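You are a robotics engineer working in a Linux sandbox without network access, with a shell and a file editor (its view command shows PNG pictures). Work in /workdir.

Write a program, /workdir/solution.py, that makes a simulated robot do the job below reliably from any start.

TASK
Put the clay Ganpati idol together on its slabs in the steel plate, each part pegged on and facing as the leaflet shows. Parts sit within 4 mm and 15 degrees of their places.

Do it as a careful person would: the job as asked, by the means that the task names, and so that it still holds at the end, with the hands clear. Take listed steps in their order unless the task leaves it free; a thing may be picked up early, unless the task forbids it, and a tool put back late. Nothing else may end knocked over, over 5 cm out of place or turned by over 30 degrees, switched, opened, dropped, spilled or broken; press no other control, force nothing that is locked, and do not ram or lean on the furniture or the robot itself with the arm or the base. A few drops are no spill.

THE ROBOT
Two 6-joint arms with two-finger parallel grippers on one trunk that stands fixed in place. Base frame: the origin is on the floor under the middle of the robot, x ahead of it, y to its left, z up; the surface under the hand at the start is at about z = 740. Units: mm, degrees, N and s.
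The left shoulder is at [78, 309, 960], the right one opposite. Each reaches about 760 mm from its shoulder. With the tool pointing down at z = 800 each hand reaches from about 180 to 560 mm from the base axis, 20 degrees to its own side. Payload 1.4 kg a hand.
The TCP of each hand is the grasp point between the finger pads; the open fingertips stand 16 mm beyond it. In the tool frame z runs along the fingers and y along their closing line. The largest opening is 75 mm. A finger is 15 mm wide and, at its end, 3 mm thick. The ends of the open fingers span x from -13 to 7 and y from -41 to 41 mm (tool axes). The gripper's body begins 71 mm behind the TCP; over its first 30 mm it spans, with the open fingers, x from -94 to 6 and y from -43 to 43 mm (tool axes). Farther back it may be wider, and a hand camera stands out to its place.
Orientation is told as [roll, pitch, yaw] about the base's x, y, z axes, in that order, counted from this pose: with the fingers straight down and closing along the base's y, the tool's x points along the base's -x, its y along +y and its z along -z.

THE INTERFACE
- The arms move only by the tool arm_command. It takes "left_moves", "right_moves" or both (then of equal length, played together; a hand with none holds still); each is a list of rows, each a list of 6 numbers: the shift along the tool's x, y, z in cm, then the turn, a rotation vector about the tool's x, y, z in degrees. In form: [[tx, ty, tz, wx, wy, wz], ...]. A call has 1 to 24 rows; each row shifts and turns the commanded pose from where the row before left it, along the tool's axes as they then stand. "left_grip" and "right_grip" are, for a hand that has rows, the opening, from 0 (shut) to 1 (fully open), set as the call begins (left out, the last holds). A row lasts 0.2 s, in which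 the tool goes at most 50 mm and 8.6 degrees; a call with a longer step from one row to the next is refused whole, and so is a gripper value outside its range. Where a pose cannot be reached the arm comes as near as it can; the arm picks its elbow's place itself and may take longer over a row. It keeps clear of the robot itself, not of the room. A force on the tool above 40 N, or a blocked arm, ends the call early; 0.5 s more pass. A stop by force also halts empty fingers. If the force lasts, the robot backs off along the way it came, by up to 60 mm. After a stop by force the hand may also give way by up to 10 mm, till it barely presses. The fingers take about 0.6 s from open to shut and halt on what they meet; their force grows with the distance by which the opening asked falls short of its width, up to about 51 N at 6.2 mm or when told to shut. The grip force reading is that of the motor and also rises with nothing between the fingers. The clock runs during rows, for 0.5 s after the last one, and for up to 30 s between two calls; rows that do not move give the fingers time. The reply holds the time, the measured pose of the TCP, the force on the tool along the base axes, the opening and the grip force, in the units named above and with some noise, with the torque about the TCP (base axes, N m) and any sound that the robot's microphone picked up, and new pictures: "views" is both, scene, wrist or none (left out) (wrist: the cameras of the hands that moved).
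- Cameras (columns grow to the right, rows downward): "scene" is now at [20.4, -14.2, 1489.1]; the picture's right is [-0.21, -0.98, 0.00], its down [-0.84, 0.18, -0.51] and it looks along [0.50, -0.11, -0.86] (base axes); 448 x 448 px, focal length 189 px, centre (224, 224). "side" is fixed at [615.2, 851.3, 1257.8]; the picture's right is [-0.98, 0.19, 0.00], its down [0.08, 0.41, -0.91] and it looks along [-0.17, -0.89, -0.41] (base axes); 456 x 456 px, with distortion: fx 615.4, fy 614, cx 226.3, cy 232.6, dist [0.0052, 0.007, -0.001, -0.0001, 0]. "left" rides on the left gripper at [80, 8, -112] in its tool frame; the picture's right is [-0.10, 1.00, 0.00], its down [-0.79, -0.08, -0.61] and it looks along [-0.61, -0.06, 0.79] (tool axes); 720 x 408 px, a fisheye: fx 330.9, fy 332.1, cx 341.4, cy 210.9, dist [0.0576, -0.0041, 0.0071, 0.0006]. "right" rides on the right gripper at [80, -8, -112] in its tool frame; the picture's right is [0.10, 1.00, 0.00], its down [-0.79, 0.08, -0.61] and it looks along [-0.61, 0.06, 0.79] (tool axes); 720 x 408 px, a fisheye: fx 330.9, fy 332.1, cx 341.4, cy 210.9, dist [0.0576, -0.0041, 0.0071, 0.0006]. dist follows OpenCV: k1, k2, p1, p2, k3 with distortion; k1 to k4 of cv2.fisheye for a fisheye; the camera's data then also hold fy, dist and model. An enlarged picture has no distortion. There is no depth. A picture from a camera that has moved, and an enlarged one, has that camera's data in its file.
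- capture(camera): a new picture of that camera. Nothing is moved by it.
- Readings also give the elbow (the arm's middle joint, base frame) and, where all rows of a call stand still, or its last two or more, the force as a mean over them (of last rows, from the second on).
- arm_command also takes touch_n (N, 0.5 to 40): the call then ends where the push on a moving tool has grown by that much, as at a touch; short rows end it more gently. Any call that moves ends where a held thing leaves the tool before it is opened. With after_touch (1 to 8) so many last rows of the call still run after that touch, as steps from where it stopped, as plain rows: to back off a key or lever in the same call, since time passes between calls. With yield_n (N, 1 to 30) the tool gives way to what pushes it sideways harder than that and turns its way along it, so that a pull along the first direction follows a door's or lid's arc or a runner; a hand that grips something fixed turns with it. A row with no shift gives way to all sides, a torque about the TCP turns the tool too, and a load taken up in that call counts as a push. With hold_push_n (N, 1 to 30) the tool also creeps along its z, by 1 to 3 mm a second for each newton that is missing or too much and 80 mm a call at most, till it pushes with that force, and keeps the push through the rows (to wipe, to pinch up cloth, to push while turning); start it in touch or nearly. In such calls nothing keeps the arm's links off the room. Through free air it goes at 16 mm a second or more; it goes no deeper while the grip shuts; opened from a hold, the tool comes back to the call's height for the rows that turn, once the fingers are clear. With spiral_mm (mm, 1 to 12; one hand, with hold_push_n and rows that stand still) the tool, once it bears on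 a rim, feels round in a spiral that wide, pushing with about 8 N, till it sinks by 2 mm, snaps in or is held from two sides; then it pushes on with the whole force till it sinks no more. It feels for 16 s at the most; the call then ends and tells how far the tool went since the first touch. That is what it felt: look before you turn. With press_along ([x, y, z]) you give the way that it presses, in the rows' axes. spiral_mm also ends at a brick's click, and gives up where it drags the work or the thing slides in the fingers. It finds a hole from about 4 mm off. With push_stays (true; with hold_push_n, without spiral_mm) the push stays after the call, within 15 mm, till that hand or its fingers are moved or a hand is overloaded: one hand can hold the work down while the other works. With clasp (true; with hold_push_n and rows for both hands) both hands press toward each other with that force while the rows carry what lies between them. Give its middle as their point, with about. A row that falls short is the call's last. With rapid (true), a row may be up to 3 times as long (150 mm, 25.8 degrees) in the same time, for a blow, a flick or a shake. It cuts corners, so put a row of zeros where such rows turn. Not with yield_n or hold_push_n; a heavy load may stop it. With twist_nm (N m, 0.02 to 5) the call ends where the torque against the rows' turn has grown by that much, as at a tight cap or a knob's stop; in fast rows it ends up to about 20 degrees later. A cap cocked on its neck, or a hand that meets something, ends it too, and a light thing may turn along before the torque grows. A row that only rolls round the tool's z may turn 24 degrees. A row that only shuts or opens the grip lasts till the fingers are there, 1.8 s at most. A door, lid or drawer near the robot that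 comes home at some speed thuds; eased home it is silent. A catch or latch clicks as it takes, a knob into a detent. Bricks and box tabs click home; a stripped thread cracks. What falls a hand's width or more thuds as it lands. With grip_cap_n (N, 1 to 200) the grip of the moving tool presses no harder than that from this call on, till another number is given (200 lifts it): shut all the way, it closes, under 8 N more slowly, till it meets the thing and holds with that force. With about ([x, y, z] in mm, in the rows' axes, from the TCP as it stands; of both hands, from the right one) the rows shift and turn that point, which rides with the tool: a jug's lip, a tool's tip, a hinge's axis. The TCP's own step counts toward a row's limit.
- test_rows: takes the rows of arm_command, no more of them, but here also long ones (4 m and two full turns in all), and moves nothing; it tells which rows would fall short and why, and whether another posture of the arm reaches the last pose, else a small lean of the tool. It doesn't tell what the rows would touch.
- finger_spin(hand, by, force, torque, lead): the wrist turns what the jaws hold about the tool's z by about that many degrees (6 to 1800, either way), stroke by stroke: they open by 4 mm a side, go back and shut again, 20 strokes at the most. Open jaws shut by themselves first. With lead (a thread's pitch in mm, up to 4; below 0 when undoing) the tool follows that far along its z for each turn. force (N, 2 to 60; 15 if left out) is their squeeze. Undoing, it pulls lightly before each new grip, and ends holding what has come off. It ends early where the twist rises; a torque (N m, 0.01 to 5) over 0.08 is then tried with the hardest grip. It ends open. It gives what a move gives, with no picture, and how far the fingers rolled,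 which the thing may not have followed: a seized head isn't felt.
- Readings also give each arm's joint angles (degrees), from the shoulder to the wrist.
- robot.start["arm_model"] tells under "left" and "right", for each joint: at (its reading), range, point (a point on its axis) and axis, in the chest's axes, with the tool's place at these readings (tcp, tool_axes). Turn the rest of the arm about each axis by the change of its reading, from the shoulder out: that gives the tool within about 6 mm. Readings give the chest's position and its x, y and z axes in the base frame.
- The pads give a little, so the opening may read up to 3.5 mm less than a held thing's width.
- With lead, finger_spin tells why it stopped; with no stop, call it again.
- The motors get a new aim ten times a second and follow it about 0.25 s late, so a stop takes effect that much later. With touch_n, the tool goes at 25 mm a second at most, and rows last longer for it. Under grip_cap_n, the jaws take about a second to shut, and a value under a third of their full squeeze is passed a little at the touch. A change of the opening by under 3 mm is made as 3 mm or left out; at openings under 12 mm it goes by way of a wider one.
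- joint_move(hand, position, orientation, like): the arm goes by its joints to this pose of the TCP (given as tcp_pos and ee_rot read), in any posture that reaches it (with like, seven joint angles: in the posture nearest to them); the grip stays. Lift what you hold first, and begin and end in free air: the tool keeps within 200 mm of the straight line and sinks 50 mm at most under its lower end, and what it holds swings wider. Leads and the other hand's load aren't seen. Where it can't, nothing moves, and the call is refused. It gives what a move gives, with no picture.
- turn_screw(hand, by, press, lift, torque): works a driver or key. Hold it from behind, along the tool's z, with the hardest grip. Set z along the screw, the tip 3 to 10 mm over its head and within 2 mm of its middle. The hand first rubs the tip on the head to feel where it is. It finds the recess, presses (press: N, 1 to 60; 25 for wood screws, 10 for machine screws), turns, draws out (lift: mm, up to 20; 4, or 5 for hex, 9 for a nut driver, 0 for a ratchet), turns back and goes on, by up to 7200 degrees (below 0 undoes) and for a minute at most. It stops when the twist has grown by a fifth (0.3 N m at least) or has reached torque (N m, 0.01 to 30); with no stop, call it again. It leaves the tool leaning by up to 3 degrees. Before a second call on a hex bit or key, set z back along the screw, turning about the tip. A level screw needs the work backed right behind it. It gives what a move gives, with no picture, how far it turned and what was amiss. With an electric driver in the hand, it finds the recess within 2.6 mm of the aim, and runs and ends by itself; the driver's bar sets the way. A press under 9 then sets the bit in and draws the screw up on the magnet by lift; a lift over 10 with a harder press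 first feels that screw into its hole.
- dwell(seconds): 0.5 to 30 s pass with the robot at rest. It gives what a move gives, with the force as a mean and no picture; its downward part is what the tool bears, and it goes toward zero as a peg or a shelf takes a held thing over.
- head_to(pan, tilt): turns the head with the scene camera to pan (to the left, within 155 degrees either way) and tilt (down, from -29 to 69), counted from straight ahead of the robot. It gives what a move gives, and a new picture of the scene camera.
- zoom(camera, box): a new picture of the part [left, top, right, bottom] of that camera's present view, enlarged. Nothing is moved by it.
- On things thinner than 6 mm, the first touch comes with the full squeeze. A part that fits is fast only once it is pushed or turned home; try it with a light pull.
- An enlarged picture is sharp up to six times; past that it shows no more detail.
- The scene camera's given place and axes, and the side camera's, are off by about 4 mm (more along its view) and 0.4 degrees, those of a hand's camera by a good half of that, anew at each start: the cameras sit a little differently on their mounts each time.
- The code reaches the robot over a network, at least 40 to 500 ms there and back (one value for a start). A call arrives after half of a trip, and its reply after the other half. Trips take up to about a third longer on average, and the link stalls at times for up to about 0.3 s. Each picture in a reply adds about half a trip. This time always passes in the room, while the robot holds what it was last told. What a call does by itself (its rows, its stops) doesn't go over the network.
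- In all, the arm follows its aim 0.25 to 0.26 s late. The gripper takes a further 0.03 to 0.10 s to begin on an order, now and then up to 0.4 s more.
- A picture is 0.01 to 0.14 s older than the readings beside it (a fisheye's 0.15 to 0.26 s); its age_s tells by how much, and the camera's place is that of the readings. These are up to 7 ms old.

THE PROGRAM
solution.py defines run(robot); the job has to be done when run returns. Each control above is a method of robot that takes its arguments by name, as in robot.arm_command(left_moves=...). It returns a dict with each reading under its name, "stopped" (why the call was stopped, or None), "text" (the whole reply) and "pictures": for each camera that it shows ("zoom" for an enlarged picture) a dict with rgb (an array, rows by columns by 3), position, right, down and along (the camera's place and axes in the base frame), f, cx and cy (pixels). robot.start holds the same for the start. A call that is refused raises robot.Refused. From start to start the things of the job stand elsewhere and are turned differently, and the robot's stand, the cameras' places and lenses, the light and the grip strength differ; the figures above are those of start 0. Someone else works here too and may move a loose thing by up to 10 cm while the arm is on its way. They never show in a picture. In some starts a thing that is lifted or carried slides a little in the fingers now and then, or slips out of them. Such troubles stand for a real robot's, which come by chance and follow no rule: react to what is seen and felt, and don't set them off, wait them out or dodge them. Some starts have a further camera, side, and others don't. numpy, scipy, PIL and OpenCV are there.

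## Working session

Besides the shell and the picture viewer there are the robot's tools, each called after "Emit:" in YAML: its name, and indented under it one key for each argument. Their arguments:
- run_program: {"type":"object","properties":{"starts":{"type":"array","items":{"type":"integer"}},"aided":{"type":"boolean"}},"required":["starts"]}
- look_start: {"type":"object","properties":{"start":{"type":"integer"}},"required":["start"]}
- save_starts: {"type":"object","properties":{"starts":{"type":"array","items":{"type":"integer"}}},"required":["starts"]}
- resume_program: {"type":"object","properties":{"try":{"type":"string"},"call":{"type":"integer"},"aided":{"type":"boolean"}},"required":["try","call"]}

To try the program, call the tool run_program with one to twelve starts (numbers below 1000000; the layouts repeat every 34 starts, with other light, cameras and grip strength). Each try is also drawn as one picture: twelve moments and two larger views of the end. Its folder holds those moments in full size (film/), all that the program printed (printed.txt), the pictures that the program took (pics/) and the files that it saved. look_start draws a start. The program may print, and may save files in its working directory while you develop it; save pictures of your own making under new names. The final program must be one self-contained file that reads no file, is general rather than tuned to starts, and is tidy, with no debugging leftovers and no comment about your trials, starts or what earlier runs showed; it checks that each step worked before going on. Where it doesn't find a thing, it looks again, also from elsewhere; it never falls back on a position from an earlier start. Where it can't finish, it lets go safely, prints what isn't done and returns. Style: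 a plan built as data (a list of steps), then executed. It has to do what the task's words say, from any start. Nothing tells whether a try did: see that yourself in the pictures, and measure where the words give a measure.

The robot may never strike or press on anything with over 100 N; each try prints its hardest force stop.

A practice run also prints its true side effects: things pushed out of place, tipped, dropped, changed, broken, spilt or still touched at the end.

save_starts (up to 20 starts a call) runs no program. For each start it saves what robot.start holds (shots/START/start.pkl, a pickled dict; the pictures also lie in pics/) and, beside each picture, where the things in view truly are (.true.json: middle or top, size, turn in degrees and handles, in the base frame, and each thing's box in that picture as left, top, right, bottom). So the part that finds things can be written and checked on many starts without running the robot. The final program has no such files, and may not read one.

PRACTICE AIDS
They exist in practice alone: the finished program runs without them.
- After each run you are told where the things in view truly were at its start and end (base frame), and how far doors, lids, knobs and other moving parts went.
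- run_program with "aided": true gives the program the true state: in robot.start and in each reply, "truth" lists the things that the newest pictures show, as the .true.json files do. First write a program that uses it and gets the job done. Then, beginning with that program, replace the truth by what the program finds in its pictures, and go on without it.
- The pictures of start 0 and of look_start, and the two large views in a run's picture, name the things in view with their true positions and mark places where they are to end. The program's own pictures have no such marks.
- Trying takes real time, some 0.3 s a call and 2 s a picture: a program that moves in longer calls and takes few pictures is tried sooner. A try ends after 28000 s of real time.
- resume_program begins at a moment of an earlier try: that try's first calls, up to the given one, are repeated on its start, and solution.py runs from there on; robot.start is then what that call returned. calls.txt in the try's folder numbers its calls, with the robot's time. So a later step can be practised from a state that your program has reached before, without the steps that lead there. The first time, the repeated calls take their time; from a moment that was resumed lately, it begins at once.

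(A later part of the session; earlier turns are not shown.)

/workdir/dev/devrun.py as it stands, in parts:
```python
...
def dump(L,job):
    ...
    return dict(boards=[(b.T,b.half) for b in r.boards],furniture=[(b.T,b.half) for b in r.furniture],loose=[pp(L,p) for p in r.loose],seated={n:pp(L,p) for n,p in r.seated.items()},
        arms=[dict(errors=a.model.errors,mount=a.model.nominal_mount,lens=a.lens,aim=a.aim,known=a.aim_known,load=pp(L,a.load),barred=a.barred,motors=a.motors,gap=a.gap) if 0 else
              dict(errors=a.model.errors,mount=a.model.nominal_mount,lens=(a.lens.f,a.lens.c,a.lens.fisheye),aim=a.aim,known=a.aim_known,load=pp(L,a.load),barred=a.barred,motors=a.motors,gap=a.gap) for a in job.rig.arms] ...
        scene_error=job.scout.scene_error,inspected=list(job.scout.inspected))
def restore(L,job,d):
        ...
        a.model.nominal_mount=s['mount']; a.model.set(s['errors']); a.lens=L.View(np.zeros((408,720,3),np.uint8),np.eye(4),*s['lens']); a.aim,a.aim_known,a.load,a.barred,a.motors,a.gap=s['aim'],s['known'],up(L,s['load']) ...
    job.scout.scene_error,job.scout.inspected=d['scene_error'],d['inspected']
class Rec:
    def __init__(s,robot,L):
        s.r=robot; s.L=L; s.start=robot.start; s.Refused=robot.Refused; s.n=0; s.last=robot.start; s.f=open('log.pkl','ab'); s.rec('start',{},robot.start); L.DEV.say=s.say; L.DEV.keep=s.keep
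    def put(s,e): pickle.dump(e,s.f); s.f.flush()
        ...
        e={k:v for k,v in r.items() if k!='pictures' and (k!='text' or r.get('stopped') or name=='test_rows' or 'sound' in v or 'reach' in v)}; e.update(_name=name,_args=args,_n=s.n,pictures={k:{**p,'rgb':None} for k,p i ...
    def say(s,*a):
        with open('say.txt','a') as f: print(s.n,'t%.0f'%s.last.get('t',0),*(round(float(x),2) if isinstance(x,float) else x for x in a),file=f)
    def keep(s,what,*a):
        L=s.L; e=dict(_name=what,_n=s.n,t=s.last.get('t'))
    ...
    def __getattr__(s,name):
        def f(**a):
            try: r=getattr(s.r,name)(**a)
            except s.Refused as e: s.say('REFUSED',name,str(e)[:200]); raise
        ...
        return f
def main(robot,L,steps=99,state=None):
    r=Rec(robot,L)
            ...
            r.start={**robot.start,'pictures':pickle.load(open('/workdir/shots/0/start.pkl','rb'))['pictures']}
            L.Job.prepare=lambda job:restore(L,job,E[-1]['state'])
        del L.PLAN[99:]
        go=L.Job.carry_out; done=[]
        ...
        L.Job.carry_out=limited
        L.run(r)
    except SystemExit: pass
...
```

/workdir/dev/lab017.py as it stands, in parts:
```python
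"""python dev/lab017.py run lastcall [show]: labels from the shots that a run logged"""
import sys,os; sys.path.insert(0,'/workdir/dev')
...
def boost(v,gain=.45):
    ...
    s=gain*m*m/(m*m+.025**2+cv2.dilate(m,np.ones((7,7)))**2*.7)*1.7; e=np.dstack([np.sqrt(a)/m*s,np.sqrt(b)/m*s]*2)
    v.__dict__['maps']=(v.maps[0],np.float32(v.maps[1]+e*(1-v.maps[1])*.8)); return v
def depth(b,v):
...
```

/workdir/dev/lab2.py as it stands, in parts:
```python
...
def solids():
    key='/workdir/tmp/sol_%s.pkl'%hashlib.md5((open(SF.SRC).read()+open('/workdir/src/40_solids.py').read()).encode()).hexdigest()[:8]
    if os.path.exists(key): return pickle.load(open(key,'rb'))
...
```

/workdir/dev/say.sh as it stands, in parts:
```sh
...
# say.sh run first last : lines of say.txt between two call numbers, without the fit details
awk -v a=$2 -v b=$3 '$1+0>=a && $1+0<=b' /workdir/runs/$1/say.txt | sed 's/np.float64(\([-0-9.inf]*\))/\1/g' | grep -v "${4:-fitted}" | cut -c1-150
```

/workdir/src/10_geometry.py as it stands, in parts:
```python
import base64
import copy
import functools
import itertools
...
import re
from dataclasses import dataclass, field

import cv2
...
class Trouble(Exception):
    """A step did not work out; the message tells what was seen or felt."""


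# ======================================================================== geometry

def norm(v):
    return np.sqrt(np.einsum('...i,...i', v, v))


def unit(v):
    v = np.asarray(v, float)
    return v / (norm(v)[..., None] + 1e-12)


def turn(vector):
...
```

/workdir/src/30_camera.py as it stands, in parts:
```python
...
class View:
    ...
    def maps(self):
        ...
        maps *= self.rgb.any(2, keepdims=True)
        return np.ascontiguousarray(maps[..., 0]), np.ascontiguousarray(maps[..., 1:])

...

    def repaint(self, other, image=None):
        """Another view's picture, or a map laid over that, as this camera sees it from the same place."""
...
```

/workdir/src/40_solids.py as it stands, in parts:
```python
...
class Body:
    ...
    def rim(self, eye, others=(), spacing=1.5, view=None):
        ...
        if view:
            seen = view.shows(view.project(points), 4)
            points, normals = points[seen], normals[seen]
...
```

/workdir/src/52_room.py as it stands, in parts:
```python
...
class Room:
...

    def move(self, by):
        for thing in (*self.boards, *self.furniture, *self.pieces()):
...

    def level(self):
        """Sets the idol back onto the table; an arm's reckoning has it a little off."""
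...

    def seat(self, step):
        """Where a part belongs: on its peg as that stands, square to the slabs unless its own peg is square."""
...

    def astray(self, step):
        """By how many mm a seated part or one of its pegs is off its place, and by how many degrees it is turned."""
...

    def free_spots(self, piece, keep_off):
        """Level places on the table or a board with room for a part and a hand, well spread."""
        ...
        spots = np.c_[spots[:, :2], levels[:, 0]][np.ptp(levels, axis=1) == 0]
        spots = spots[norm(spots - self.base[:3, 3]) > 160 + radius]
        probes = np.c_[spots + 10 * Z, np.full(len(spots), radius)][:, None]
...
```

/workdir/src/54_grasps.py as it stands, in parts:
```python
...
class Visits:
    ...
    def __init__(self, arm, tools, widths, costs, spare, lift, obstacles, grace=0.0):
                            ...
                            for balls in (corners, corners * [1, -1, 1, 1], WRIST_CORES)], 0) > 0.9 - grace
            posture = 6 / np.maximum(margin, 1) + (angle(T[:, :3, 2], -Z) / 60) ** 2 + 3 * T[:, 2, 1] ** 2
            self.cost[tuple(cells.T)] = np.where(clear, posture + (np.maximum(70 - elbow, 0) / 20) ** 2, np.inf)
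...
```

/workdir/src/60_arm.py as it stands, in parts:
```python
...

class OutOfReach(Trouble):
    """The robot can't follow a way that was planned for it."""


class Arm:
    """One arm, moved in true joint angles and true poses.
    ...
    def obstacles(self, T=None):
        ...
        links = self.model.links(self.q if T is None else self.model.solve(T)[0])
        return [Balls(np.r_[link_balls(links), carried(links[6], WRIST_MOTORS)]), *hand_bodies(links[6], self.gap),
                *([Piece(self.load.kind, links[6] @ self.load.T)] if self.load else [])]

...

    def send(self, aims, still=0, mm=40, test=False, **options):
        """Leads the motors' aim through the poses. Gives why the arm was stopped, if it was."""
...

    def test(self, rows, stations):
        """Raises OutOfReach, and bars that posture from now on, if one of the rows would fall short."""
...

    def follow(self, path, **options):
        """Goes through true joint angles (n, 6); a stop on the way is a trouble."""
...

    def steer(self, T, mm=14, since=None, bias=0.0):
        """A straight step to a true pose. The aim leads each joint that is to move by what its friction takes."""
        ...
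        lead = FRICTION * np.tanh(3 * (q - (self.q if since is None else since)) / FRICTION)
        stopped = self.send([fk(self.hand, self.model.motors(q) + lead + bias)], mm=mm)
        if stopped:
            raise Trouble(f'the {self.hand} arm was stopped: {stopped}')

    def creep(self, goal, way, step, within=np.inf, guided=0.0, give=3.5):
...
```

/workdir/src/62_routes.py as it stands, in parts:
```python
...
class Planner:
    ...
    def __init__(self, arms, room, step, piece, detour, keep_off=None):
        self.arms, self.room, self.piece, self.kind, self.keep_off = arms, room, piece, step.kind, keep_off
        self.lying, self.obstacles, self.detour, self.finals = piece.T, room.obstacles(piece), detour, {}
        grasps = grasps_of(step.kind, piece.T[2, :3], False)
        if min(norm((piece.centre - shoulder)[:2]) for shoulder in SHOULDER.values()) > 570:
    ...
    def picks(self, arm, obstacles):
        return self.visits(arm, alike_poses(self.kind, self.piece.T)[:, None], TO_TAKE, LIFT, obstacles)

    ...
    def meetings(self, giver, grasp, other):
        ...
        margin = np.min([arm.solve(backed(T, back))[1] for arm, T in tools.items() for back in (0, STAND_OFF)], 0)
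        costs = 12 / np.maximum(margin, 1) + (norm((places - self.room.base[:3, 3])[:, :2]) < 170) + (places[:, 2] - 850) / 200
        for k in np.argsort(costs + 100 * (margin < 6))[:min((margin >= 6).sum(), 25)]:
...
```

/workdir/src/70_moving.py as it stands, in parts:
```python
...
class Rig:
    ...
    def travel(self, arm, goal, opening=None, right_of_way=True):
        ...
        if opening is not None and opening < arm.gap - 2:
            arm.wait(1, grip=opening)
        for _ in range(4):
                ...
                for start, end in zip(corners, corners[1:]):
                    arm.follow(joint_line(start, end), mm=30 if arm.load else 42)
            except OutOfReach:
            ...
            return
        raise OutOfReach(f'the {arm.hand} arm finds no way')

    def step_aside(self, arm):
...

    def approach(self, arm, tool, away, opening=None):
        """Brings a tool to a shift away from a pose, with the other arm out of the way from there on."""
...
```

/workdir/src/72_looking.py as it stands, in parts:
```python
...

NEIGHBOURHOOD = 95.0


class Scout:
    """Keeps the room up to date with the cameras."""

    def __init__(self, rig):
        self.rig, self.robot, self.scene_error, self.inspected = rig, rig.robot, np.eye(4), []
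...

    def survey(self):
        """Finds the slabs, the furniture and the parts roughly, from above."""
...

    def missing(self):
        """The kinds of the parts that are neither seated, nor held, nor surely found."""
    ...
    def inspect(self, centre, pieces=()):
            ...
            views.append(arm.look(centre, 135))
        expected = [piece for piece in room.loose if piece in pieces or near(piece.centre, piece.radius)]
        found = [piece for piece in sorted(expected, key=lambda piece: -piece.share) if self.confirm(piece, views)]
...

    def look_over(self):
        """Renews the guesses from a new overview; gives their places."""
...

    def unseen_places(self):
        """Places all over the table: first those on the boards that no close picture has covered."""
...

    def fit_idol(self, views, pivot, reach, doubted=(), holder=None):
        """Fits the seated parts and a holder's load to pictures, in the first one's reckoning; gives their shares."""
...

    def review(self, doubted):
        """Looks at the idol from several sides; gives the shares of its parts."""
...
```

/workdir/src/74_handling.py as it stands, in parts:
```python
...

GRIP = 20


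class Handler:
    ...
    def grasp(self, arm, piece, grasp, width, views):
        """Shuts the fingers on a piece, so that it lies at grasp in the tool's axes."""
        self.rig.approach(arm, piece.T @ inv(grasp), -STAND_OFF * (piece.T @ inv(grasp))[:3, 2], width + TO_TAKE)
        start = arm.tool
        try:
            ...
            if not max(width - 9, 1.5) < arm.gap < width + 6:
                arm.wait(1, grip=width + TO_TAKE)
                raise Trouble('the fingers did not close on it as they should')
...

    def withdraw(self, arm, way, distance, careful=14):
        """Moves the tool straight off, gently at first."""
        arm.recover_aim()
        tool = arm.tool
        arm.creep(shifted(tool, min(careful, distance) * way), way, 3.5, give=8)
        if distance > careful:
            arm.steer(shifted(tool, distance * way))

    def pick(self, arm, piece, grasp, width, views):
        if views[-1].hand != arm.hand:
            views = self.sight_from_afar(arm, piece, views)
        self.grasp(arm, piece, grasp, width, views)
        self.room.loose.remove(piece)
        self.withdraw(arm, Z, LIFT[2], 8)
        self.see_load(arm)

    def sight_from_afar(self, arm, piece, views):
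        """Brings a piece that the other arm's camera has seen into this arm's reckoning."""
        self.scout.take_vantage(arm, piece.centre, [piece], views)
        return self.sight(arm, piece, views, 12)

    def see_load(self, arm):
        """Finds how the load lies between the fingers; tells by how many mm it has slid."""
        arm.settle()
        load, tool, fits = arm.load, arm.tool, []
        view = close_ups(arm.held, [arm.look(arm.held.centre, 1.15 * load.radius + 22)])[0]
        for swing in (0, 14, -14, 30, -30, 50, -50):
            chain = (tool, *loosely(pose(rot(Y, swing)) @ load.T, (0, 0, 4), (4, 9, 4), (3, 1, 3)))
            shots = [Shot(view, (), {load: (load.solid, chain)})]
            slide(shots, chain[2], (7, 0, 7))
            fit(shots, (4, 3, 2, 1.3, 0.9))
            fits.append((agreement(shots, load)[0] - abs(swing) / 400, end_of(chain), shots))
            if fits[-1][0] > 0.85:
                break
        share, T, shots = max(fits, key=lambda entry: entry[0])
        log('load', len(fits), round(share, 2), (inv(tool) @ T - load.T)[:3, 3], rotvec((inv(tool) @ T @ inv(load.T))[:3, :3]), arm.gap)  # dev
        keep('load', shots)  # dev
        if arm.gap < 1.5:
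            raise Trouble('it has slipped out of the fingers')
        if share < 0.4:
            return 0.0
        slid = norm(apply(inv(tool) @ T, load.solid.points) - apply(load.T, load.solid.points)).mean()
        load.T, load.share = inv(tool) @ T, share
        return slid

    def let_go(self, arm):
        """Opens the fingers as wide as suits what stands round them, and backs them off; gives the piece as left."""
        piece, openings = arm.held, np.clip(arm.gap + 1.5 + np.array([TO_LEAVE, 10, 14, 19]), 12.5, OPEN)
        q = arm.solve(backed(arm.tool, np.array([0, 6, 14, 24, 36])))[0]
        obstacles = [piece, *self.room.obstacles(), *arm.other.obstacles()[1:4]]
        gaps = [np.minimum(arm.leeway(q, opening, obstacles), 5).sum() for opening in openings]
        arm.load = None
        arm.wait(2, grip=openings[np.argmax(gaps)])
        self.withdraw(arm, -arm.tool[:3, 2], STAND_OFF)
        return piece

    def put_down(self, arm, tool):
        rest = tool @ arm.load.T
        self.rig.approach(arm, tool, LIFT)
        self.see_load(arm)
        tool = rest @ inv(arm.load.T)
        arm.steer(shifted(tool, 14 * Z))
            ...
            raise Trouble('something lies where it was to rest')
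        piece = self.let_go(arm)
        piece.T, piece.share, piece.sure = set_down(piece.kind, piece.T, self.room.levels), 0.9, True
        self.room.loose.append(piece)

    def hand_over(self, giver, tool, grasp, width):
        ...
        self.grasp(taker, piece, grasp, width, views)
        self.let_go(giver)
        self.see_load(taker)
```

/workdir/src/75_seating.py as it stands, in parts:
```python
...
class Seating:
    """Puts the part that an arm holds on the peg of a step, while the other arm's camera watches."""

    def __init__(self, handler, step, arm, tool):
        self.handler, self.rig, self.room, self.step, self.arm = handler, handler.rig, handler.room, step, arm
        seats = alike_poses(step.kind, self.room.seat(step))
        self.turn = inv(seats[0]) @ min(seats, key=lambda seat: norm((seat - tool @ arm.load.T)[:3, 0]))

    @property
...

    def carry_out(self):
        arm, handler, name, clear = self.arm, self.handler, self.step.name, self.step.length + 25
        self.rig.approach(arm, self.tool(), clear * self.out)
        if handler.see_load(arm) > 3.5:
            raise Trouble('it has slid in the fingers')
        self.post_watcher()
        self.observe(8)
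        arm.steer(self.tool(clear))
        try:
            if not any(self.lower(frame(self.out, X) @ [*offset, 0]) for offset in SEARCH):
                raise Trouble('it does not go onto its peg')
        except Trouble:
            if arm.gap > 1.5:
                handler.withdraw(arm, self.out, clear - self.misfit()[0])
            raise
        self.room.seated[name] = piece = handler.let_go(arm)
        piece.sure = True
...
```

```bash
cd /workdir && cp -r src src_017 && cat > tmp/ed.py <<'E'
def sub(f,a,b,n=1):
    p='/workdir/src/'+f if '/' not in f else f; s=open(p).read(); assert s.count(a)>=1,(f,a[:60]); assert n!=1 or s.count(a)==1,('many',f,a[:60]); open(p,'w').write(s.replace(a,b))
def cut(f,a,b,new):
    """replaces from a up to (not including) b; b None = end"""
    p='/workdir/src/'+f; s=open(p).read(); i=s.index(a); j=len(s) if b is None else s.index(b,i+1); open(p,'w').write(s[:i]+new+s[j:])
E
cat > tmp/e1.py <<'E'
from ed import *
sub('10_geometry.py','import copy\n','import contextlib\nimport copy\n')
sub('30_camera.py',"        return np.ascontiguousarray(maps[..., 0]), np.ascontiguousarray(maps[..., 1:])",
 "        covered = grown(grown(self.rgb.any(2), 3), -7)\n        return np.ascontiguousarray(maps[..., 0]), np.ascontiguousarray(maps[..., 1:]), covered")
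sub('30_camera.py',"    def repaint(self",'''    def covers(self, uv):
        """Which of some pixels lie well within what the camera saw."""
        inside = self.shows(uv, 4)
        inside[inside] = self.maps[2][tuple(uv[inside].astype(int).T[::-1])]
        return inside

    def repaint(self''')
sub('40_solids.py',"seen = view.shows(view.project(points), 4)","seen = view.covers(view.project(points))")
# arm
sub('60_arm.py',"""        return [Balls(np.r_[link_balls(links), carried(links[6], WRIST_MOTORS)]), *hand_bodies(links[6], self.gap),
""","""        return [Balls(np.r_[link_balls(links), carried(links[6], WRIST_MOTORS)] + [0, 0, 0, 20]),
                *hand_bodies(links[6], self.gap),
""")
cut('60_arm.py',"    def send(self","    def test(self",'''    def send(self, aims, mm=40, test=False):
        """Leads the motors' aim through the poses; a stop on the way is a trouble."""
        stations = stations_along([self.aim, *aims], mm)
        for first in range(0, len(stations), 24):
            rows, aim = rows_to(self.aim, stations[first:first + 24])
            if test:
                self.test(rows, stations[first:first + 24])
            reply = self.call(rows)
            if reply['stopped'] or 'out of reach' in reply['text']:
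                self.aim, self.aim_known = fk(self.hand, self.motors), False
                if reply['stopped']:
                    raise Upset(f'the {self.hand} arm {reply["stopped"]}')
                raise OutOfReach(f'the {self.hand} arm fell short')
            self.aim = aim

''')
cut('60_arm.py',"    def follow(self","    def steer(",'''    def follow(self, path, mm):
        """Goes through true joint angles (n, 6)."""
        self.send(fk(self.hand, self.model.motors(np.asarray(path))), mm, test=True)

''')
sub('60_arm.py',"""        stopped = self.send([fk(self.hand, self.model.motors(q) + lead + bias)], mm=mm)
        if stopped:
            raise Trouble(f'the {self.hand} arm was stopped: {stopped}')
""","""        self.send([fk(self.hand, self.model.motors(q) + lead + bias)], mm)
""")
sub('60_arm.py','''class OutOfReach(Trouble):
    """The robot can't follow a way that was planned for it."""


''','')
sub('10_geometry.py','''tells what was seen or felt."""
''','''tells what was seen or felt."""


class OutOfReach(Trouble):
    """The robot can't follow a way that was planned for it."""


class Upset(Trouble):
    """Something has happened that may have disturbed the idol."""


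class Lost(Trouble):
    """A part was sought all over the table in vain."""
''')
sub('54_grasps.py',"posture = 6 / np.maximum(margin, 1)","posture = 9 / np.maximum(margin, 1)")
# room
cut('52_room.py',"    def astray(self","    def free_spots",'''    def astray(self, step, piece):
        """By how many mm a part, or what it is to bear, is off the step's place, and by how many degrees."""
        place = self.place(step)
        turns = alike_poses(step.kind, piece.T, 2)
        T = turns[norm(rotvec((turns @ inv(place))[:, :3, :3])).argmin()]
        points = np.array([step.kind.solid.centre, *(other.peg + other.kind.solid.centre * (other.kind is TRUNK)
                                                     for other in PLAN if other.on == step.name)])
        turned = angle(T[:3, 2], place[:3, 2]) if step.kind.alike == ROUND else norm(rotvec((T @ inv(place))[:3, :3]))
        return norm(apply(T, points) - apply(place, points)).max(), turned

    def way_out(self, piece):
        """The way in which to lift a loose part: up, unless it hangs on its peg."""
        for step in PLAN:
            seat, hole = self.seat(step), piece.kind.hole
            if step.kind is piece.kind and norm(apply(piece.T, hole) - apply(seat, hole)) < step.length:
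                return -seat[:3, :3] @ step.kind.way_in
        return Z

''')
sub('62_routes.py',"""self.piece.T)[:, None], TO_TAKE, LIFT, obstacles)""","""self.piece.T)[:, None], TO_TAKE, self.lift, obstacles)""")
sub('62_routes.py',"""        self.arms, self.room, self.piece, self.kind, self.keep_off = arms, room, piece, step.kind, keep_off
""","""        self.arms, self.room, self.piece, self.kind, self.keep_off = arms, room, piece, step.kind, keep_off
        self.step, self.lift = step, LIFT[2] * room.way_out(piece)
""")
# moving
sub('70_moving.py',"""        raise OutOfReach(f'the {arm.hand} arm finds no way')
""","""        arm.barred = np.r_[arm.barred, [goal]] if abs(goal[0]) < 99 else arm.barred
        raise OutOfReach(f'the {arm.hand} arm finds no way')
""")
sub('70_moving.py',"arm.follow(joint_line(start, end), mm=30 if arm.load else 42)","arm.follow(joint_line(start, end), 30 if arm.load else 42)")
sub('70_moving.py',"    def approach(self",'''    def stand_off(self, arm, tool, piece, gap):
        """How far behind a pose the fingers are clear of the piece that they hold there, as far as there is room."""
        deepest = apply(inv(tool) @ piece.T, piece.solid.points)[:, 2].min()
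        backs = np.linspace(STAND_OFF, max(30 - deepest, STAND_OFF), 5)
        q, margin = arm.solve(backed(tool, backs[1:]))
        good = (margin > 2) & arm.allowed(q) & (arm.leeway(q, gap, self.room.obstacles(piece)) > 2)
        return backs[np.argmin(np.r_[good, False])]

    def approach(self''')
# handling
sub('74_handling.py',"""        self.rig.approach(arm, piece.T @ inv(grasp), -STAND_OFF * (piece.T @ inv(grasp))[:3, 2], width + TO_TAKE)
""","""        goal, opening = piece.T @ inv(grasp), width + TO_TAKE
        self.rig.approach(arm, goal, -self.rig.stand_off(arm, goal, piece, opening) * goal[:3, 2], opening)
""")
sub('74_handling.py',"arm.wait(1, grip=width + TO_TAKE)","arm.wait(1, grip=opening)")
cut('74_handling.py',"    def withdraw(","    def sight_from_afar",'''    def withdraw(self, arm, way, distance, careful=14):
        """Moves the tool straight off, gently at first."""
        tool = arm.tool
        for _ in range(2):
            arm.recover_aim()
            try:
                arm.creep(shifted(tool, min(careful, distance) * way), way, 3.5, give=8)
                if distance > careful:
                    arm.steer(shifted(tool, distance * way))
                return
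            except OutOfReach:
                self.rig.step_aside(arm.other)

    def pick(self, arm, piece, grasp, width, views):
        way = self.room.way_out(piece)
        if views[-1].hand != arm.hand:
            views = self.sight_from_afar(arm, piece, views)
        self.grasp(arm, piece, grasp, width, views)
        self.room.loose.remove(piece)
        pegged = piece.kind is HALO or norm((piece.centre - self.room.base[:3, 3])[:2]) < 110
        self.withdraw(arm, way, LIFT[2], 18 if pegged else 8)
        self.see_load(arm)

''')
cut('74_handling.py',"    def see_load(","    def put_down",'''    def see_load(self, arm):
        """Finds how the load lies between the fingers; tells by how many mm it has slid."""
        arm.settle()
        if arm.gap < 1.5:
            raise Trouble('it has slipped out of the fingers')
        load, tool, fits = arm.load, arm.tool, []
        view = close_ups(arm.held, [arm.look(arm.held.centre, 1.15 * load.radius + 22)])[0]
        for swing in (0, 14, -14, 30, -30, 50, -50, 75, -75):
            swung = pose(rot(Y, swing), PINCH) @ shifted(load.T, -PINCH)
            chain = (tool, *loosely(swung, PINCH, (4, 9, 4), (3, 1, 3)))
            shots = [Shot(view, (), {load: (load.solid, chain)})]
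            slide(shots, chain[2], (7, 0, 7))
            fit(shots, (4, 3, 2, 1.3, 0.9))
            found, length = agreement(shots, load)
            share = found * min(length / 40, 1)
            fits.append((share - 0.14 * bool(swing) - abs(swing) / 600, share, inv(tool) @ end_of(chain), shots))
            if fits[-1][0] > 0.76:
                break
        _, share, T, shots = max(fits, key=lambda entry: entry[0])
        log('load', len(fits), round(share, 2), (T - load.T)[:3, 3], rotvec((T @ inv(load.T))[:3, :3]), arm.gap)  # dev
        keep('load', shots)  # dev
        if share < 0.4:
            return 0.0
        slid = norm(apply(T, load.solid.points) - apply(load.T, load.solid.points)).mean()
        load.T, load.share = T, share
        return slid

    def release(self, arm):
        """Opens the fingers as wide as suits what stands round them; gives the piece as they leave it."""
        piece, openings = arm.held, np.clip(arm.gap + 1.5 + np.array([TO_LEAVE, 10, 14, 19]), 12.5, OPEN)
        q = arm.solve(backed(arm.tool, np.array([0, 6, 14, 24, 36])))[0]
        obstacles = [piece, *self.room.obstacles(), *arm.other.obstacles()[1:4]]
        gaps = [np.minimum(arm.leeway(q, opening, obstacles), 5).sum() for opening in openings]
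        arm.load, piece.share, piece.sure = None, 0.9, True
        arm.wait(2, grip=openings[np.argmax(gaps)])
        return piece

    def back_off(self, arm, piece):
        self.withdraw(arm, -arm.tool[:3, 2], self.rig.stand_off(arm, arm.tool, piece, arm.gap))

''')
sub('74_handling.py',"GRIP = 20\n","GRIP = 20\nPINCH = np.array([1.0, 0, 6])\n")
sub('74_handling.py',"""        piece = self.let_go(arm)
        piece.T, piece.share, piece.sure = set_down(piece.kind, piece.T, self.room.levels), 0.9, True
        self.room.loose.append(piece)
""","""        piece = self.release(arm)
        piece.T = set_down(piece.kind, piece.T, self.room.levels)
        self.room.loose.append(piece)
        self.back_off(arm, piece)
""")
sub('74_handling.py',"        self.let_go(giver)\n","        self.back_off(giver, self.release(giver))\n")
# seating
cut('75_seating.py',"    def carry_out(",None,'''    def carry_out(self):
        arm, handler, name, clear = self.arm, self.handler, self.step.name, self.step.length + 25
        self.rig.approach(arm, self.tool(), clear * self.out)
        if handler.see_load(arm) > 3.5 and self.wary:
            raise Trouble('it has slid in the fingers')
        self.post_watcher()
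        self.observe(8)
        arm.steer(self.tool(clear))
        try:
            if not any(self.lower(frame(self.out, X) @ [*offset, 0]) for offset in SEARCH):
                raise Upset('it does not go onto its peg')
        except Trouble:
            if arm.gap > 1.5:
                handler.withdraw(arm, self.out, clear - self.misfit()[0])
            raise
        self.room.seated[name] = piece = handler.release(arm)
        handler.back_off(arm, piece)
        piece.share = self.observe(3)
        self.room.level()

    def post_watcher(self):
        """Brings the other camera to see the peg along the fingers' closing line, which their own camera can't."""
        def dislike(ways, _):
            return 5 * (1 - (ways @ tool[:3, 1]) ** 2) + 2 * (ways @ self.out) ** 2

        arm, tool = self.arm, self.tool()
        width, heights = (28, (20, 50)) if self.step.kind is HALO else (7, (5, self.step.length + 5))
        ring = width * bearing(np.arange(0, 360, 90), 0) @ frame(self.out, tool[:3, 1]).T
        points = np.concatenate([self.foot + height * self.out + ring for height in heights])
        holder = [*arm.obstacles(tool)[:4], *arm.obstacles(backed(tool, 1.4 * STAND_OFF))[:4]]
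        self.rig.visit(arm.other, self.rig.vantages(arm.other, points, (190, 380), (6, 60), dislike,
                                                    keep_off=holder, floor=TABLE + 45))

    def observe(self, reach):
        """Fits the idol and the part to a picture from each hand; gives the part's share."""
        arm, name = self.arm, self.step.name
        arm.settle()
        part = arm.held if arm.load else self.room.seated[name]
        centre = (self.foot + part.centre) / 2
        radius = max(norm(part.centre - centre) + part.radius + 8, 72)
        views = [hand.look(centre, radius, 2.6 if radius < 90 else 2) for hand in (arm, arm.other)]
        shares = self.handler.scout.fit_idol(views, self.foot, reach, [name], arm if arm.load else None)
        log('shares', shares['load' if arm.load else name][0], shares[self.step.on][0],  # dev
            np.array(self.misfit() if arm.load else self.room.astray(self.step, self.room.seated[name])))  # dev
        if arm.load and self.wary and is_gone(*shares[self.step.on]):
            raise Upset(f'the {self.step.on} cannot be made out')
        return shares['load' if arm.load else name][0]

    def lower(self, offset):
        """One try to slide the part onto its peg; tells whether it went home."""
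        arm, length = self.arm, self.step.length
        above = self.misfit()[0] > length + 7
        arm.creep(self.tool(length + 7), -self.out if above else self.out, 6 if above else 3, 1.5, give=8)
        if self.observe(3) < 0.35 and self.wary:
            raise Trouble('it does not lie in the fingers as it did')
        left = arm.creep(shifted(self.tool(-1), offset), -self.out, 2.2, 0.7, length + 2.5)
        log('lowered', left - 1)  # dev
        self.observe(3)
        height, beside, _ = self.misfit()
        return height < 3 and beside < 5
''')
sub('75_seating.py','''watches."""

    def __init__(self, handler, step, arm, tool):
''','''watches.

    While it is wary, it stops at pictures that leave a doubt."""

    def __init__(self, handler, step, arm, tool, wary):
        self.wary = wary
''')
# looking
sub('72_looking.py',"NEIGHBOURHOOD = 95.0\n",'''NEIGHBOURHOOD = 95.0


def is_gone(share, length):
    """Whether so little of an outline is borne out that the thing can't be there."""
    return share < 0.25 and length > 40
''')
cut('72_looking.py',"    def survey(","    def missing",'''    def locate_slabs(self):
        """An overview that shows the slabs, and their pose."""
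        for pan, tilt in ((-10, 58), (-22, 52), (2, 62)):
            plan = self.overview(pan, tilt)
            base = find_base(plan)
            if base is not None:
                error = pose(p=(base[:3, 3] - plan.eye) * (TABLE - base[2, 3]) / (base[2, 3] - plan.eye[2]))
                return plan, base, error
        raise Trouble('the slabs are not to be seen')

    def survey(self):
        """Finds the slabs, the furniture and the parts roughly, from above."""
        plan, base, error = self.locate_slabs()
        self.scene_error, plan.T, base = error @ self.scene_error, error @ plan.T, error @ base
        self.rig.room, self.rig.doubt = Room(base, *find_furniture(plan, base)), 18
        self.guess(plan, False)

    def guess(self, plan, in_plate):
        """Puts what an overview shows in the place of earlier guesses, as far as it explains the clay there."""
        def shows(piece, known):
            region = silhouette(piece, plan)
            return not region.any() or unexplained(plan, known)[region].mean() > 0.3

        room, earlier = self.room, self.room.loose
        room.loose = [piece for piece in earlier if piece.sure and shows(piece, [])]
        room.loose += recognise(plan, self.missing(), room.pieces(), room.levels,
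                                lambda at: room.on_table(at) and (in_plate or not room.in_plate(at)))
        room.loose += [piece for piece in earlier if piece not in room.loose and shows(piece, room.pieces())]
        keep('plan', plan, room)  # dev

''')
sub('52_room.py',"    def move(self, by):",'''    def in_plate(self, points, margin=0.0):
        return norm((points - self.base[:3, 3])[..., :2]) < 150 + margin

    def move(self, by):''')
sub('52_room.py',"spots = spots[norm(spots - self.base[:3, 3]) > 160 + radius]","spots = spots[~self.in_plate(spots, 10 + radius)]")
sub('74_handling.py',"norm((piece.centre - self.room.base[:3, 3])[:2]) < 110","self.room.in_plate(piece.centre)")
sub('62_routes.py',"(norm((places - self.room.base[:3, 3])[:, :2]) < 170)","self.room.in_plate(places, 20)")
cut('72_looking.py',"        expected = [piece for piece in room.loose if piece in pieces","    def look_over",'''        if room.in_plate(centre):
            self.fit_idol([view.facing(centre, 135, 2) for view in views], centre, 8)
        expected = [piece for piece in room.loose if piece in pieces or near(piece.centre, piece.radius)]
        found = [piece for piece in sorted(expected, key=lambda piece: -piece.share) if self.confirm(piece, views)]
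        unseated = [step.kind for step in PLAN if step.name not in room.seated]
        for view in views:
            for piece in recognise(view.facing(centre, 135, 1.6), unseated, room.pieces(), room.levels, near):
                expected.append(piece)
                room.loose.append(piece)
                if self.confirm(piece, views):
                    found.append(piece)
                    alike = [other for other in room.loose if other.sure and other.kind is piece.kind]
                    for other in alike if len(alike) > unseated.count(piece.kind) else []:
                        other.sure = other in found
        for piece in expected:
            if piece not in found and not self.is_bare(piece, views):
                room.loose.append(piece)
        self.inspected.append(centre)
        return found, views

    def is_bare(self, piece, views):
        """Whether pictures show a piece's place, and no clay there but that of other parts."""
        known, clay = self.room.pieces(), []
        for view in close_ups(piece, views):
            points, normals = piece.rim(view.eye, [*known, *view.hidden_by], 2, view)
            if len(points):
                clay += list(sample(unexplained(view, known), view.project(points - 3 * normals)[None])[0])
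        under_others = any(other.distance(piece.centre[None])[0] < 5 for other in known)
        return np.mean(clay) < 0.2 if len(clay) > piece.radius else under_others

    def confirm(self, piece, views):
        """Makes sure of a loose piece from close pictures, or strikes it off."""
        known = self.room.pieces(piece)
        seen = tested([piece], close_ups(piece, views), known)[0] if piece.sure else piece
        if not piece.sure or seen.share < piece.share - 0.12:
            seen = identify(piece, views, known, self.room.levels)
        log('seen', piece.kind.shape.__name__, piece.sure, round(seen.share, 2), seen.centre - piece.centre)  # dev
        keep('confirm', seen, views, known)  # dev
        piece.sure = seen.share > 0.62
        if piece.sure:
            piece.T, piece.share = seen.T, seen.share
        else:
            self.room.loose.remove(piece)
        return piece.sure

    def find(self, kind, seat):
        """The loose part of a kind that lies nearest to a seat, as close pictures have just shown it, and those."""
        looked = []
        for search in (list, self.look_over, lambda: self.unseen_places(looked[:1])):
            places, before = search(), len(looked)
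            while True:
                likely = sorted((piece for piece in self.room.loose if piece.kind is kind
                                 and all(norm(piece.centre - centre) > 25 for centre in looked[before:])),
                                key=lambda piece: norm(piece.centre - seat) - 300 * piece.sure)[:1]
                if not likely and not places:
                    break
                centre = likely[0].centre if likely else places.pop(0)
                looked += [centre] * len(likely)
                with contextlib.suppress(OutOfReach):
                    found, views = self.inspect(centre, likely)
                    for piece in found:
                        if piece.kind is kind and (piece in likely or norm(piece.centre - centre) < 25):
                            return piece, views
        raise Lost('it is nowhere to be seen')

''')
cut('72_looking.py',"    def unseen_places","    def fit_idol",'''    def unseen_places(self, last_seen):
        """Places all over the table: first those round where a part was last seen, or else on the boards."""
        room = self.room
        places = np.array([(room.base[0, 3] + ahead, y, BOARD)
                           for ahead in range(-190, 280, 115) for y in range(-690, 500, 115)])
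        places = places[room.on_table(places)]
        if last_seen:
            return list(places[np.argsort(norm(places - last_seen[0]))])
        ranks = np.min([np.maximum(board.distance(places), 0) for board in room.levels], 0)
        ranks += 300 * room.in_plate(places) + 300 * (cdist(places, [*self.inspected, Z]).min(1) < 50)
        return list(places[np.argsort(ranks)])

''')
cut('72_looking.py',"    def review(",None,'''    def review(self, doubted, may_have_moved=True):
        """Looks at the idol from several sides; gives the shares of its parts."""
        room = self.room
        centre, views = apply(room.base, (0, 0, 60)), []
        for arm in self.rig.arms:
            for _ in range(0 if arm.load else 3 if arm.other.load else 2):
                self.take_vantage(arm, centre, list(room.seated.values()), views, (260, 380), (12, 60))
                views.append(arm.look(centre, 135, 2))
        shares = self.fit_idol(views, centre, 8, doubted)
        if may_have_moved and shares['slabs'][0] < 0.35:
            _, base, error = self.locate_slabs()
            room.move_idol(error @ base)
            return self.review(doubted, False)
        room.level()
        return shares
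''')
cut('52_room.py',"    def level(self)","    def seat(self",'''    def move_idol(self, base):
        by = base @ inv(self.base)
        for piece in self.seated.values():
            piece.T = by @ piece.T

    def level(self):
        """Sets the idol back onto the table; an arm's reckoning has it a little off."""
        self.move_idol(pose(frame(Z, self.base[:3, 0]), (*self.base[:2, 3], TABLE)))

''')
open('/workdir/src/76_job.py','w').write('''# ======================================================================== the job

PATIENCE = 8
ALLOWED = 4.0, 15.0


class Job:
    """Works through the plan, and takes up again what has come undone."""

    def __init__(self, robot):
        self.rig = Rig(robot)
        self.scout = Scout(self.rig)
        self.handler = Handler(self.rig, self.scout)
        self.planner, self.upset = None, False
        self.setbacks, self.picks, self.seatings = Counter(), Counter(), Counter()

    @property
    def room(self):
        return self.rig.room

    @property
    def holder(self):
        return next((arm for arm in self.rig.arms if arm.load), None)

    def prepare(self):
        """Finds the things and calibrates the arms; tells whether that worked."""
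        for _ in range(3):
            with self.caught('getting ready'):
                self.scout.survey()
                self.scout.calibrate()
                return True
        return False

    def assemble(self):
        """Carries out the steps in their order, as far as their pegs are there and the patience with them lasts."""
        self.setbacks.clear()
        while step := next((step for step in PLAN if step.name not in self.room.seated and step.on in self.room.seated
                            and self.setbacks[step.name] < PATIENCE), None):
            keep('state', self, step)  # dev
            with self.caught(step.name):
                self.advance(step)
        for _ in range(4):
            with self.caught('putting it back'):
                if self.holder:
                    self.move_on(None)

    @contextlib.contextmanager
    def caught(self, name):
        """Counts a trouble against a step, and brings the arms into a known state."""
        try:
            yield
        except (Trouble, self.rig.robot.Refused) as trouble:
            print(f'{name}: {trouble}')
            log('TROUBLE', name, trouble)  # dev
            self.setbacks[name] += PATIENCE if isinstance(trouble, Lost) else 1
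            self.upset |= isinstance(trouble, Upset)
            for arm in self.rig.arms:
                arm.recover_aim()
                arm.wait(1)
                if arm.load and arm.gap < 1.5:
                    self.room.loose.append(Piece(arm.load.kind, set_down(arm.load.kind, arm.held.T, self.room.levels)))
                    self.upset |= bool(self.room.in_plate(arm.held.centre, 60))
                    arm.load = None

    def advance(self, step):
        """Takes the step's part one stage further on its way to its seat."""
        self.setbacks[step.name] += 0.3
        if self.upset:
            self.upset = False
            self.audit(list(self.room.seated))
        elif self.holder:
            self.move_on(step)
        else:
            self.fetch(step)

    def fetch(self, step):
        """Takes the step's part, or else a part that keeps the hands from it."""
        piece, views = self.scout.find(step.kind, self.room.seat(step)[:3, 3])
        if self.sits(step, piece):
            self.room.loose.remove(piece)
            self.room.seated[step.name] = piece
            return
        self.picks[step.name] += 1
        planner = Planner(self.rig.arms, self.room, step, piece, 2.0 * self.picks[step.name])
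        choice = planner.first_grasp()
        if not choice and (hindrance := planner.hindrance()):
            piece, views = self.scout.find(hindrance[0].kind, hindrance[0].centre)
            its_step = next(other for other in PLAN if other.kind is piece.kind)
            planner = Planner(self.rig.arms, self.room, its_step, piece, planner.detour, hindrance[1])
            choice = planner.first_grasp()
        if not choice:
            raise Trouble('there is no way to take it')
        arm, grasp, width = choice
        log('PICK', piece.kind.shape.__name__, arm.hand, round(width), round(angle((piece.T @ inv(grasp))[:3, 2], -Z)))  # dev
        self.planner = planner
        self.handler.pick(arm, piece, grasp, width, views)

    def move_on(self, step):
        """Seats the held part, passes it to the other hand, or sets it down."""
        arm, planner = self.holder, self.planner
        if planner.step is not step and planner.keep_off is None:
            planner.keep_off = []
        route = planner.onward(arm) or Route(0, 0, 'rest', planner.lying @ inv(arm.load.T))
        if route.action == 'rest':
            self.handler.put_down(arm, route.tool)
        elif route.action == 'pass':
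            self.handler.hand_over(arm, route.tool, route.onward, route.width)
        else:
            Seating(self.handler, step, arm, route.tool, self.setbacks[step.name] < 4).carry_out()
            self.seatings[step.name] += 1
            for arm in self.rig.arms:
                arm.barred = arm.barred[:0]
            piece = self.room.seated[step.name]
            if piece.share < 0.5 or not self.sits(step, piece):
                self.audit([step.name])

    def sits(self, step, piece):
        """Whether a piece is at the step's place: well within what is allowed, unless it was seated twice already."""
        bears = any(other.on == step.name for other in PLAN)
        bounds = ALLOWED if self.seatings[step.name] > 2 else (2.6 if bears else 3.2, 11)
        return np.less(self.room.astray(step, piece), bounds).all()

    def audit(self, names):
        """Looks at the idol closely; of the named parts, those count as loose again that are gone or sit askew."""
        seated, shares = self.room.seated, self.scout.review(names)
        log('AUDIT', *(f'{step.name} {shares[step.name][0]:.2f} {np.array(self.room.astray(step, seated[step.name]))};'  # dev
                       for step in PLAN if step.name in names))  # dev
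        for step in PLAN:
            if step.name in seated and (step.name in names or step.on not in seated):
                piece, gone = seated[step.name], is_gone(*shares[step.name]) or step.on not in seated
                laden = any(other.on == step.name and other.name in seated for other in PLAN)
                piece.share = shares[step.name][0]
                if gone or not (laden or self.sits(step, piece)):
                    print(f'{step.name}: it does not sit as it should')
                    log('TROUBLE', step.name, 'unseated', gone)  # dev
                    piece.sure = not gone
                    self.room.loose.append(seated.pop(step.name))

    def undone(self):
        return [step.name for step in PLAN if step.name not in self.room.seated
                or not np.less(self.room.astray(step, self.room.seated[step.name]), ALLOWED).all()]


def run(robot):
    job = Job(robot)
    if job.prepare():
        for _ in range(3):
            job.assemble()
            with job.caught('checking the idol'):
                job.audit(list(job.room.seated))
                if len(job.room.seated) > len(PLAN):
                    break
    for arm in job.rig.arms:
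        with job.caught('taking the hands away'):
            job.rig.step_aside(arm)
    print('Not done: ' + ', '.join(job.undone()) if job.undone() else 'The idol is put together.')
''')
sub('10_geometry.py','from dataclasses import dataclass, field\n','from collections import Counter\nfrom dataclasses import dataclass\n')
E
grep -n "field(" src/*.py | head -3; cd tmp && python e1.py && cd .. && python - <<'E'
s=open('dev/devrun.py').read()
i=s.index("        del L.PLAN[99:]"); j=s.index("        L.run(r)")
s=s[:i]+'''        go=L.Job.advance
        def limited(job,step):
            if len(job.room.seated)>steps or os.path.exists('/workdir/STOP') or r.troubles>=troubles: raise SystemExit
            go(job,step)
        L.Job.advance=limited; r.cap=r.start.get('t',0)+cap
'''+s[j:]
s=s.replace("def main(robot,L,steps=99,state=None):","def main(robot,L,steps=99,state=None,cap=3500,troubles=9):")
s=s.replace("L.Job.prepare=lambda job:restore(L,job,E[-1]['state'])","L.Job.prepare=lambda job:restore(L,job,E[-1]['state']) or True")
s=s.replace("s.n=0; s.last","s.n=0; s.troubles=0; s.cap=1e9; s.last")
s=s.replace("    def say(s,*a):\n","    def say(s,*a):\n        s.troubles+=a[0]=='TROUBLE'\n")
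s=s.replace("            try: r=getattr(s.r,name)(**a)","            if s.last.get('t',0)>s.cap or os.path.exists('/workdir/KILL'): s.say('CAP'); raise SystemExit\n            try: r=getattr(s.r,name)(**a)")
s=s.replace("        arms=[dict(errors=a.model.errors,mount=a.model.nominal_mount,lens=a.lens,aim=a.aim,known=a.aim_known,load=pp(L,a.load),barred=a.barred,motors=a.motors,gap=a.gap) if 0 else\n              dict(","        planner=job.planner and (job.planner.step.name,job.planner.lying,job.planner.detour),arms=[dict(")
s=s.replace("    job.scout.scene_error,job.scout.inspected=","    if job.holder and d.get('planner'): n,T,c=d['planner']; job.planner=L.Planner(job.rig.arms,r,L.STEPS[n],L.Piece(job.holder.load.kind,T),c)\n    job.scout.scene_error,job.scout.inspected=")
open('dev/devrun.py','w').write(s)
t=open('dev/lab017.py').read().replace("np.float32(v.maps[1]+e*(1-v.maps[1])*.8))","np.float32(v.maps[1]+e*(1-v.maps[1])*.8),v.maps[2])"); open('dev/lab017.py','w').write(t)
E
python build.py; cat tmp/tr2.txt; cat tmp/rt2.py
```

```text
1300 286s [0.081  0.4757]
from rt import *
import resource
def do(A,room,st,p,keep=None,depth=0):
    L=[]; DEV.say=lambda *a:L.append(a); P=Planner(A,room,st,p,2.,keep); f=P.first_grasp(); o=''
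    if f is None:
        h=P.hindrance()
        if h is None or depth>1: return 'FAIL'
        o='[%s:%s]'%(h[0].kind.shape.__name__[:5],do(A,room,[s for s in PLAN if s.kind is h[0].kind][0],h[0],h[1],depth+1))
        return o if 'FAIL' in o else o+do(A,room,st,p,keep,depth+1)
    arm,G,w=f; b=min([(c,'' if a[0]=='direct' else x[0]) for a in L for c,x in a[-1]]); o='%s%.0f%s'%(arm.hand[0].upper(),*b)
    if b[0]>30 or keep is not None:
        arm.load=Piece(p.kind,G); arm.gap=w-1.5; r=P.onward(arm); arm.load=None; arm.gap=75
        if r.action=='rest':
            p.T=r.tool@G
            if keep is None: o+='>'+(do(A,room,st,p,None,depth+1) if depth<2 else 'FAIL')
    return o
for s in map(int,sys.argv[1:]):
    room,A=world(s); out=[]; t=time.process_time()
    for st in PLAN:
        c=[p for p in room.loose if p.kind is st.kind]; p=min(c,key=lambda p:norm(p.centre-room.seat(st)[:3,3]))
        out.append(st.kind.shape.__name__[:4]+':'+do(A,room,st,p))
        room.loose.remove(p); p.T=room.seat(st); room.seated[st.name]=p
    print(s,'%.0fs %dMB'%(time.process_time()-t,resource.getrusage(0).ru_maxrss/1024),*out,flush=True)
```

```bash
cd /workdir/tmp && cat > e2.py <<'E'
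from ed import *
sub('70_moving.py',"np.r_[arm.barred, [goal]] if abs(goal[0]) < 99 else arm.barred","np.r_[arm.barred, [goal]]")
sub('60_arm.py',"""                if reply['stopped']:
""","""                if reply['stopped']:
                    self.wait(6, grip=0 if self.load else None)
""")
sub('76_job.py',"PATIENCE = 8\n","PATIENCE = 8\nTIME_LIMIT = 14000\n")
cut('76_job.py',"    def assemble(","        for _ in range(4):",'''    def next_step(self):
        """The first step still to do whose peg is there, as long as patience and time last."""
        seated, in_time = self.room.seated, max(arm.reply['t'] for arm in self.rig.arms) < TIME_LIMIT
        return next((step for step in PLAN if step.name not in seated and step.on in seated
                     and self.setbacks[step.name] < PATIENCE and in_time), None)

    def assemble(self):
        """Carries out the steps, and sets down a part that is left in a hand."""
        self.setbacks.clear()
        while step := self.next_step():
            keep('state', self, step)  # dev
            with self.caught(step.name):
                self.advance(step)
''')
sub('76_job.py',"self.audit([step.name])","self.audit([step.name], strict=True)")
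cut('76_job.py',"    def sits(",'        seated, shares','''    def sits(self, step, piece, strict=True):
        """Whether a piece is at the step's place; if strict, well within what is allowed at its first two seatings."""
        bears = any(other.on == step.name for other in PLAN)
        bounds = (2.6 if bears else 3.2, 11) if strict and self.seatings[step.name] < 3 else ALLOWED
        return np.less(self.room.astray(step, piece), bounds).all()

    def audit(self, names, strict=False):
        """Looks at the idol closely; of the named parts, those count as loose again that are gone or sit askew."""
''')
sub('76_job.py',"not (laden or self.sits(step, piece))","not (laden or self.sits(step, piece, strict))")
sub('76_job.py',"""        return [step.name for step in PLAN if step.name not in self.room.seated
                or not np.less(self.room.astray(step, self.room.seated[step.name]), ALLOWED).all()]
""","""        seated = self.room.seated
        return [step.name for step in PLAN if step.name not in seated or not self.sits(step, seated[step.name], False)]
""")
E
python e2.py; cd ..; python build.py; for s in 5 13 6 9; do echo -n "$s: "; awk '/STATE/{if(l!="" && $4$5!=n){printf "%s %s | ",n,l}; n=$4$5; sub(/cpu/,"",n); n=$4$5} /shares/{l=$4" "$6$7$8$9}' runs/017_start$s/say.txt | sed 's/cpu//g' | cut -c1-520; echo; done; dev/say.sh 017_start9 1400 1512 "fitted\|seen\|sighted" | cut -c1-90
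```

```text
5: rightbolster 0.6 [0.91.9] | leftbolster 0.83 [1.0.9] | belly 0.77 [0.60.4] | rightleg 0.75 [1.60.5] | leftleg 0.8 [1.30.8] | mouse 0.55 [0.32.6] | chest 0.77 [1.10.2] | blessingarm 0.83 [2.41.2] | open-handedarm 0.72 [2.40.5] | head 0.6 [1.60.8] | trunk 0.73 [1.63.1] | rightear 0.92 [1.53.9] | leftear 0.92 [1.72.8] | crown 0.49 [1.70.2] | modak 0.76 [1.51.1] | 

13: rightbolster 0.77 [1.21.] | leftbolster 0.82 [1.11.] | belly 0.83 [0.50.4] | rightleg 0.76 [2.30.7] | leftleg 0.77 [1.60.3] | mouse 0.62 [0.61.5] | chest 0.7 [1.40.5] | blessingarm 0.84 [2.40.9] | open-handedarm 0.78 [2.60.4] | head 0.61 [1.92.] | trunk 0.76 [2.2.2] | rightear 0.83 [2.85.4] | leftear 0.85 [2.64.5] | crown 0.51 [1.70.1] | modak 0.91 [1.60.4] | 

6: rightbolster 0.86 [0.91.9] | leftbolster 0.86 [0.80.4] | belly 0.7 [0.91.1] | rightleg 0.66 [2.1.3] | leftleg 0.7 [1.20.8] | mouse 0.63 [1.31.] | chest 0.75 [2.0.1] | blessingarm 0.71 [2.61.5] | open-handedarm 0.74 [2.50.5] | head 0.6 [1.60.6] | trunk 0.77 [2.22.6] | 

9: rightbolster 0.74 [1.2.] | leftbolster 0.77 [1.10.6] | belly 0.72 [0.60.5] | rightleg 0.77 [1.60.2] | leftleg 0.78 [1.50.2] | mouse 0.6 [0.62.1] | chest 0.64 [1.50.3] | blessingarm 0.74 [2.81.1] | open-handedarm 0.75 [2.50.5] | head 0.45 [2.11.6] | 

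1402 t2064 load 7 0.67 [-0.6 -0.4  0.1] [-0.5 -0.8 -0. ] 8.0
1410 t2072 shares 0.68 0.47 [40.1  1.1  1. ]
1420 t2084 shares 0.63 0.6 [19.9  0.8  1.1]
1428 t2100 lowered 13.81
1431 t2101 shares 0.63 0.63 [14.7  3.4  0.9]
1436 t2107 shares 0.7 0.62 [21.7  1.2  1. ]
1447 t2128 lowered 10.57
1450 t2130 shares 0.63 0.62 [13.9  5.   1.2]
1457 t2140 shares 0.73 0.65 [21.2  2.8  1.5]
1470 t2164 lowered -0.54
1473 t2165 shares 0.55 0.69 [-0.6  0.3  0.9]
1483 t2179 shares 0.44 0.71 [2.3 2.6]
1512 t2222 reviewed 0.49 [2.5 3.3]
1512 t2222 TROUBLE trunk it does not sit as it should
```

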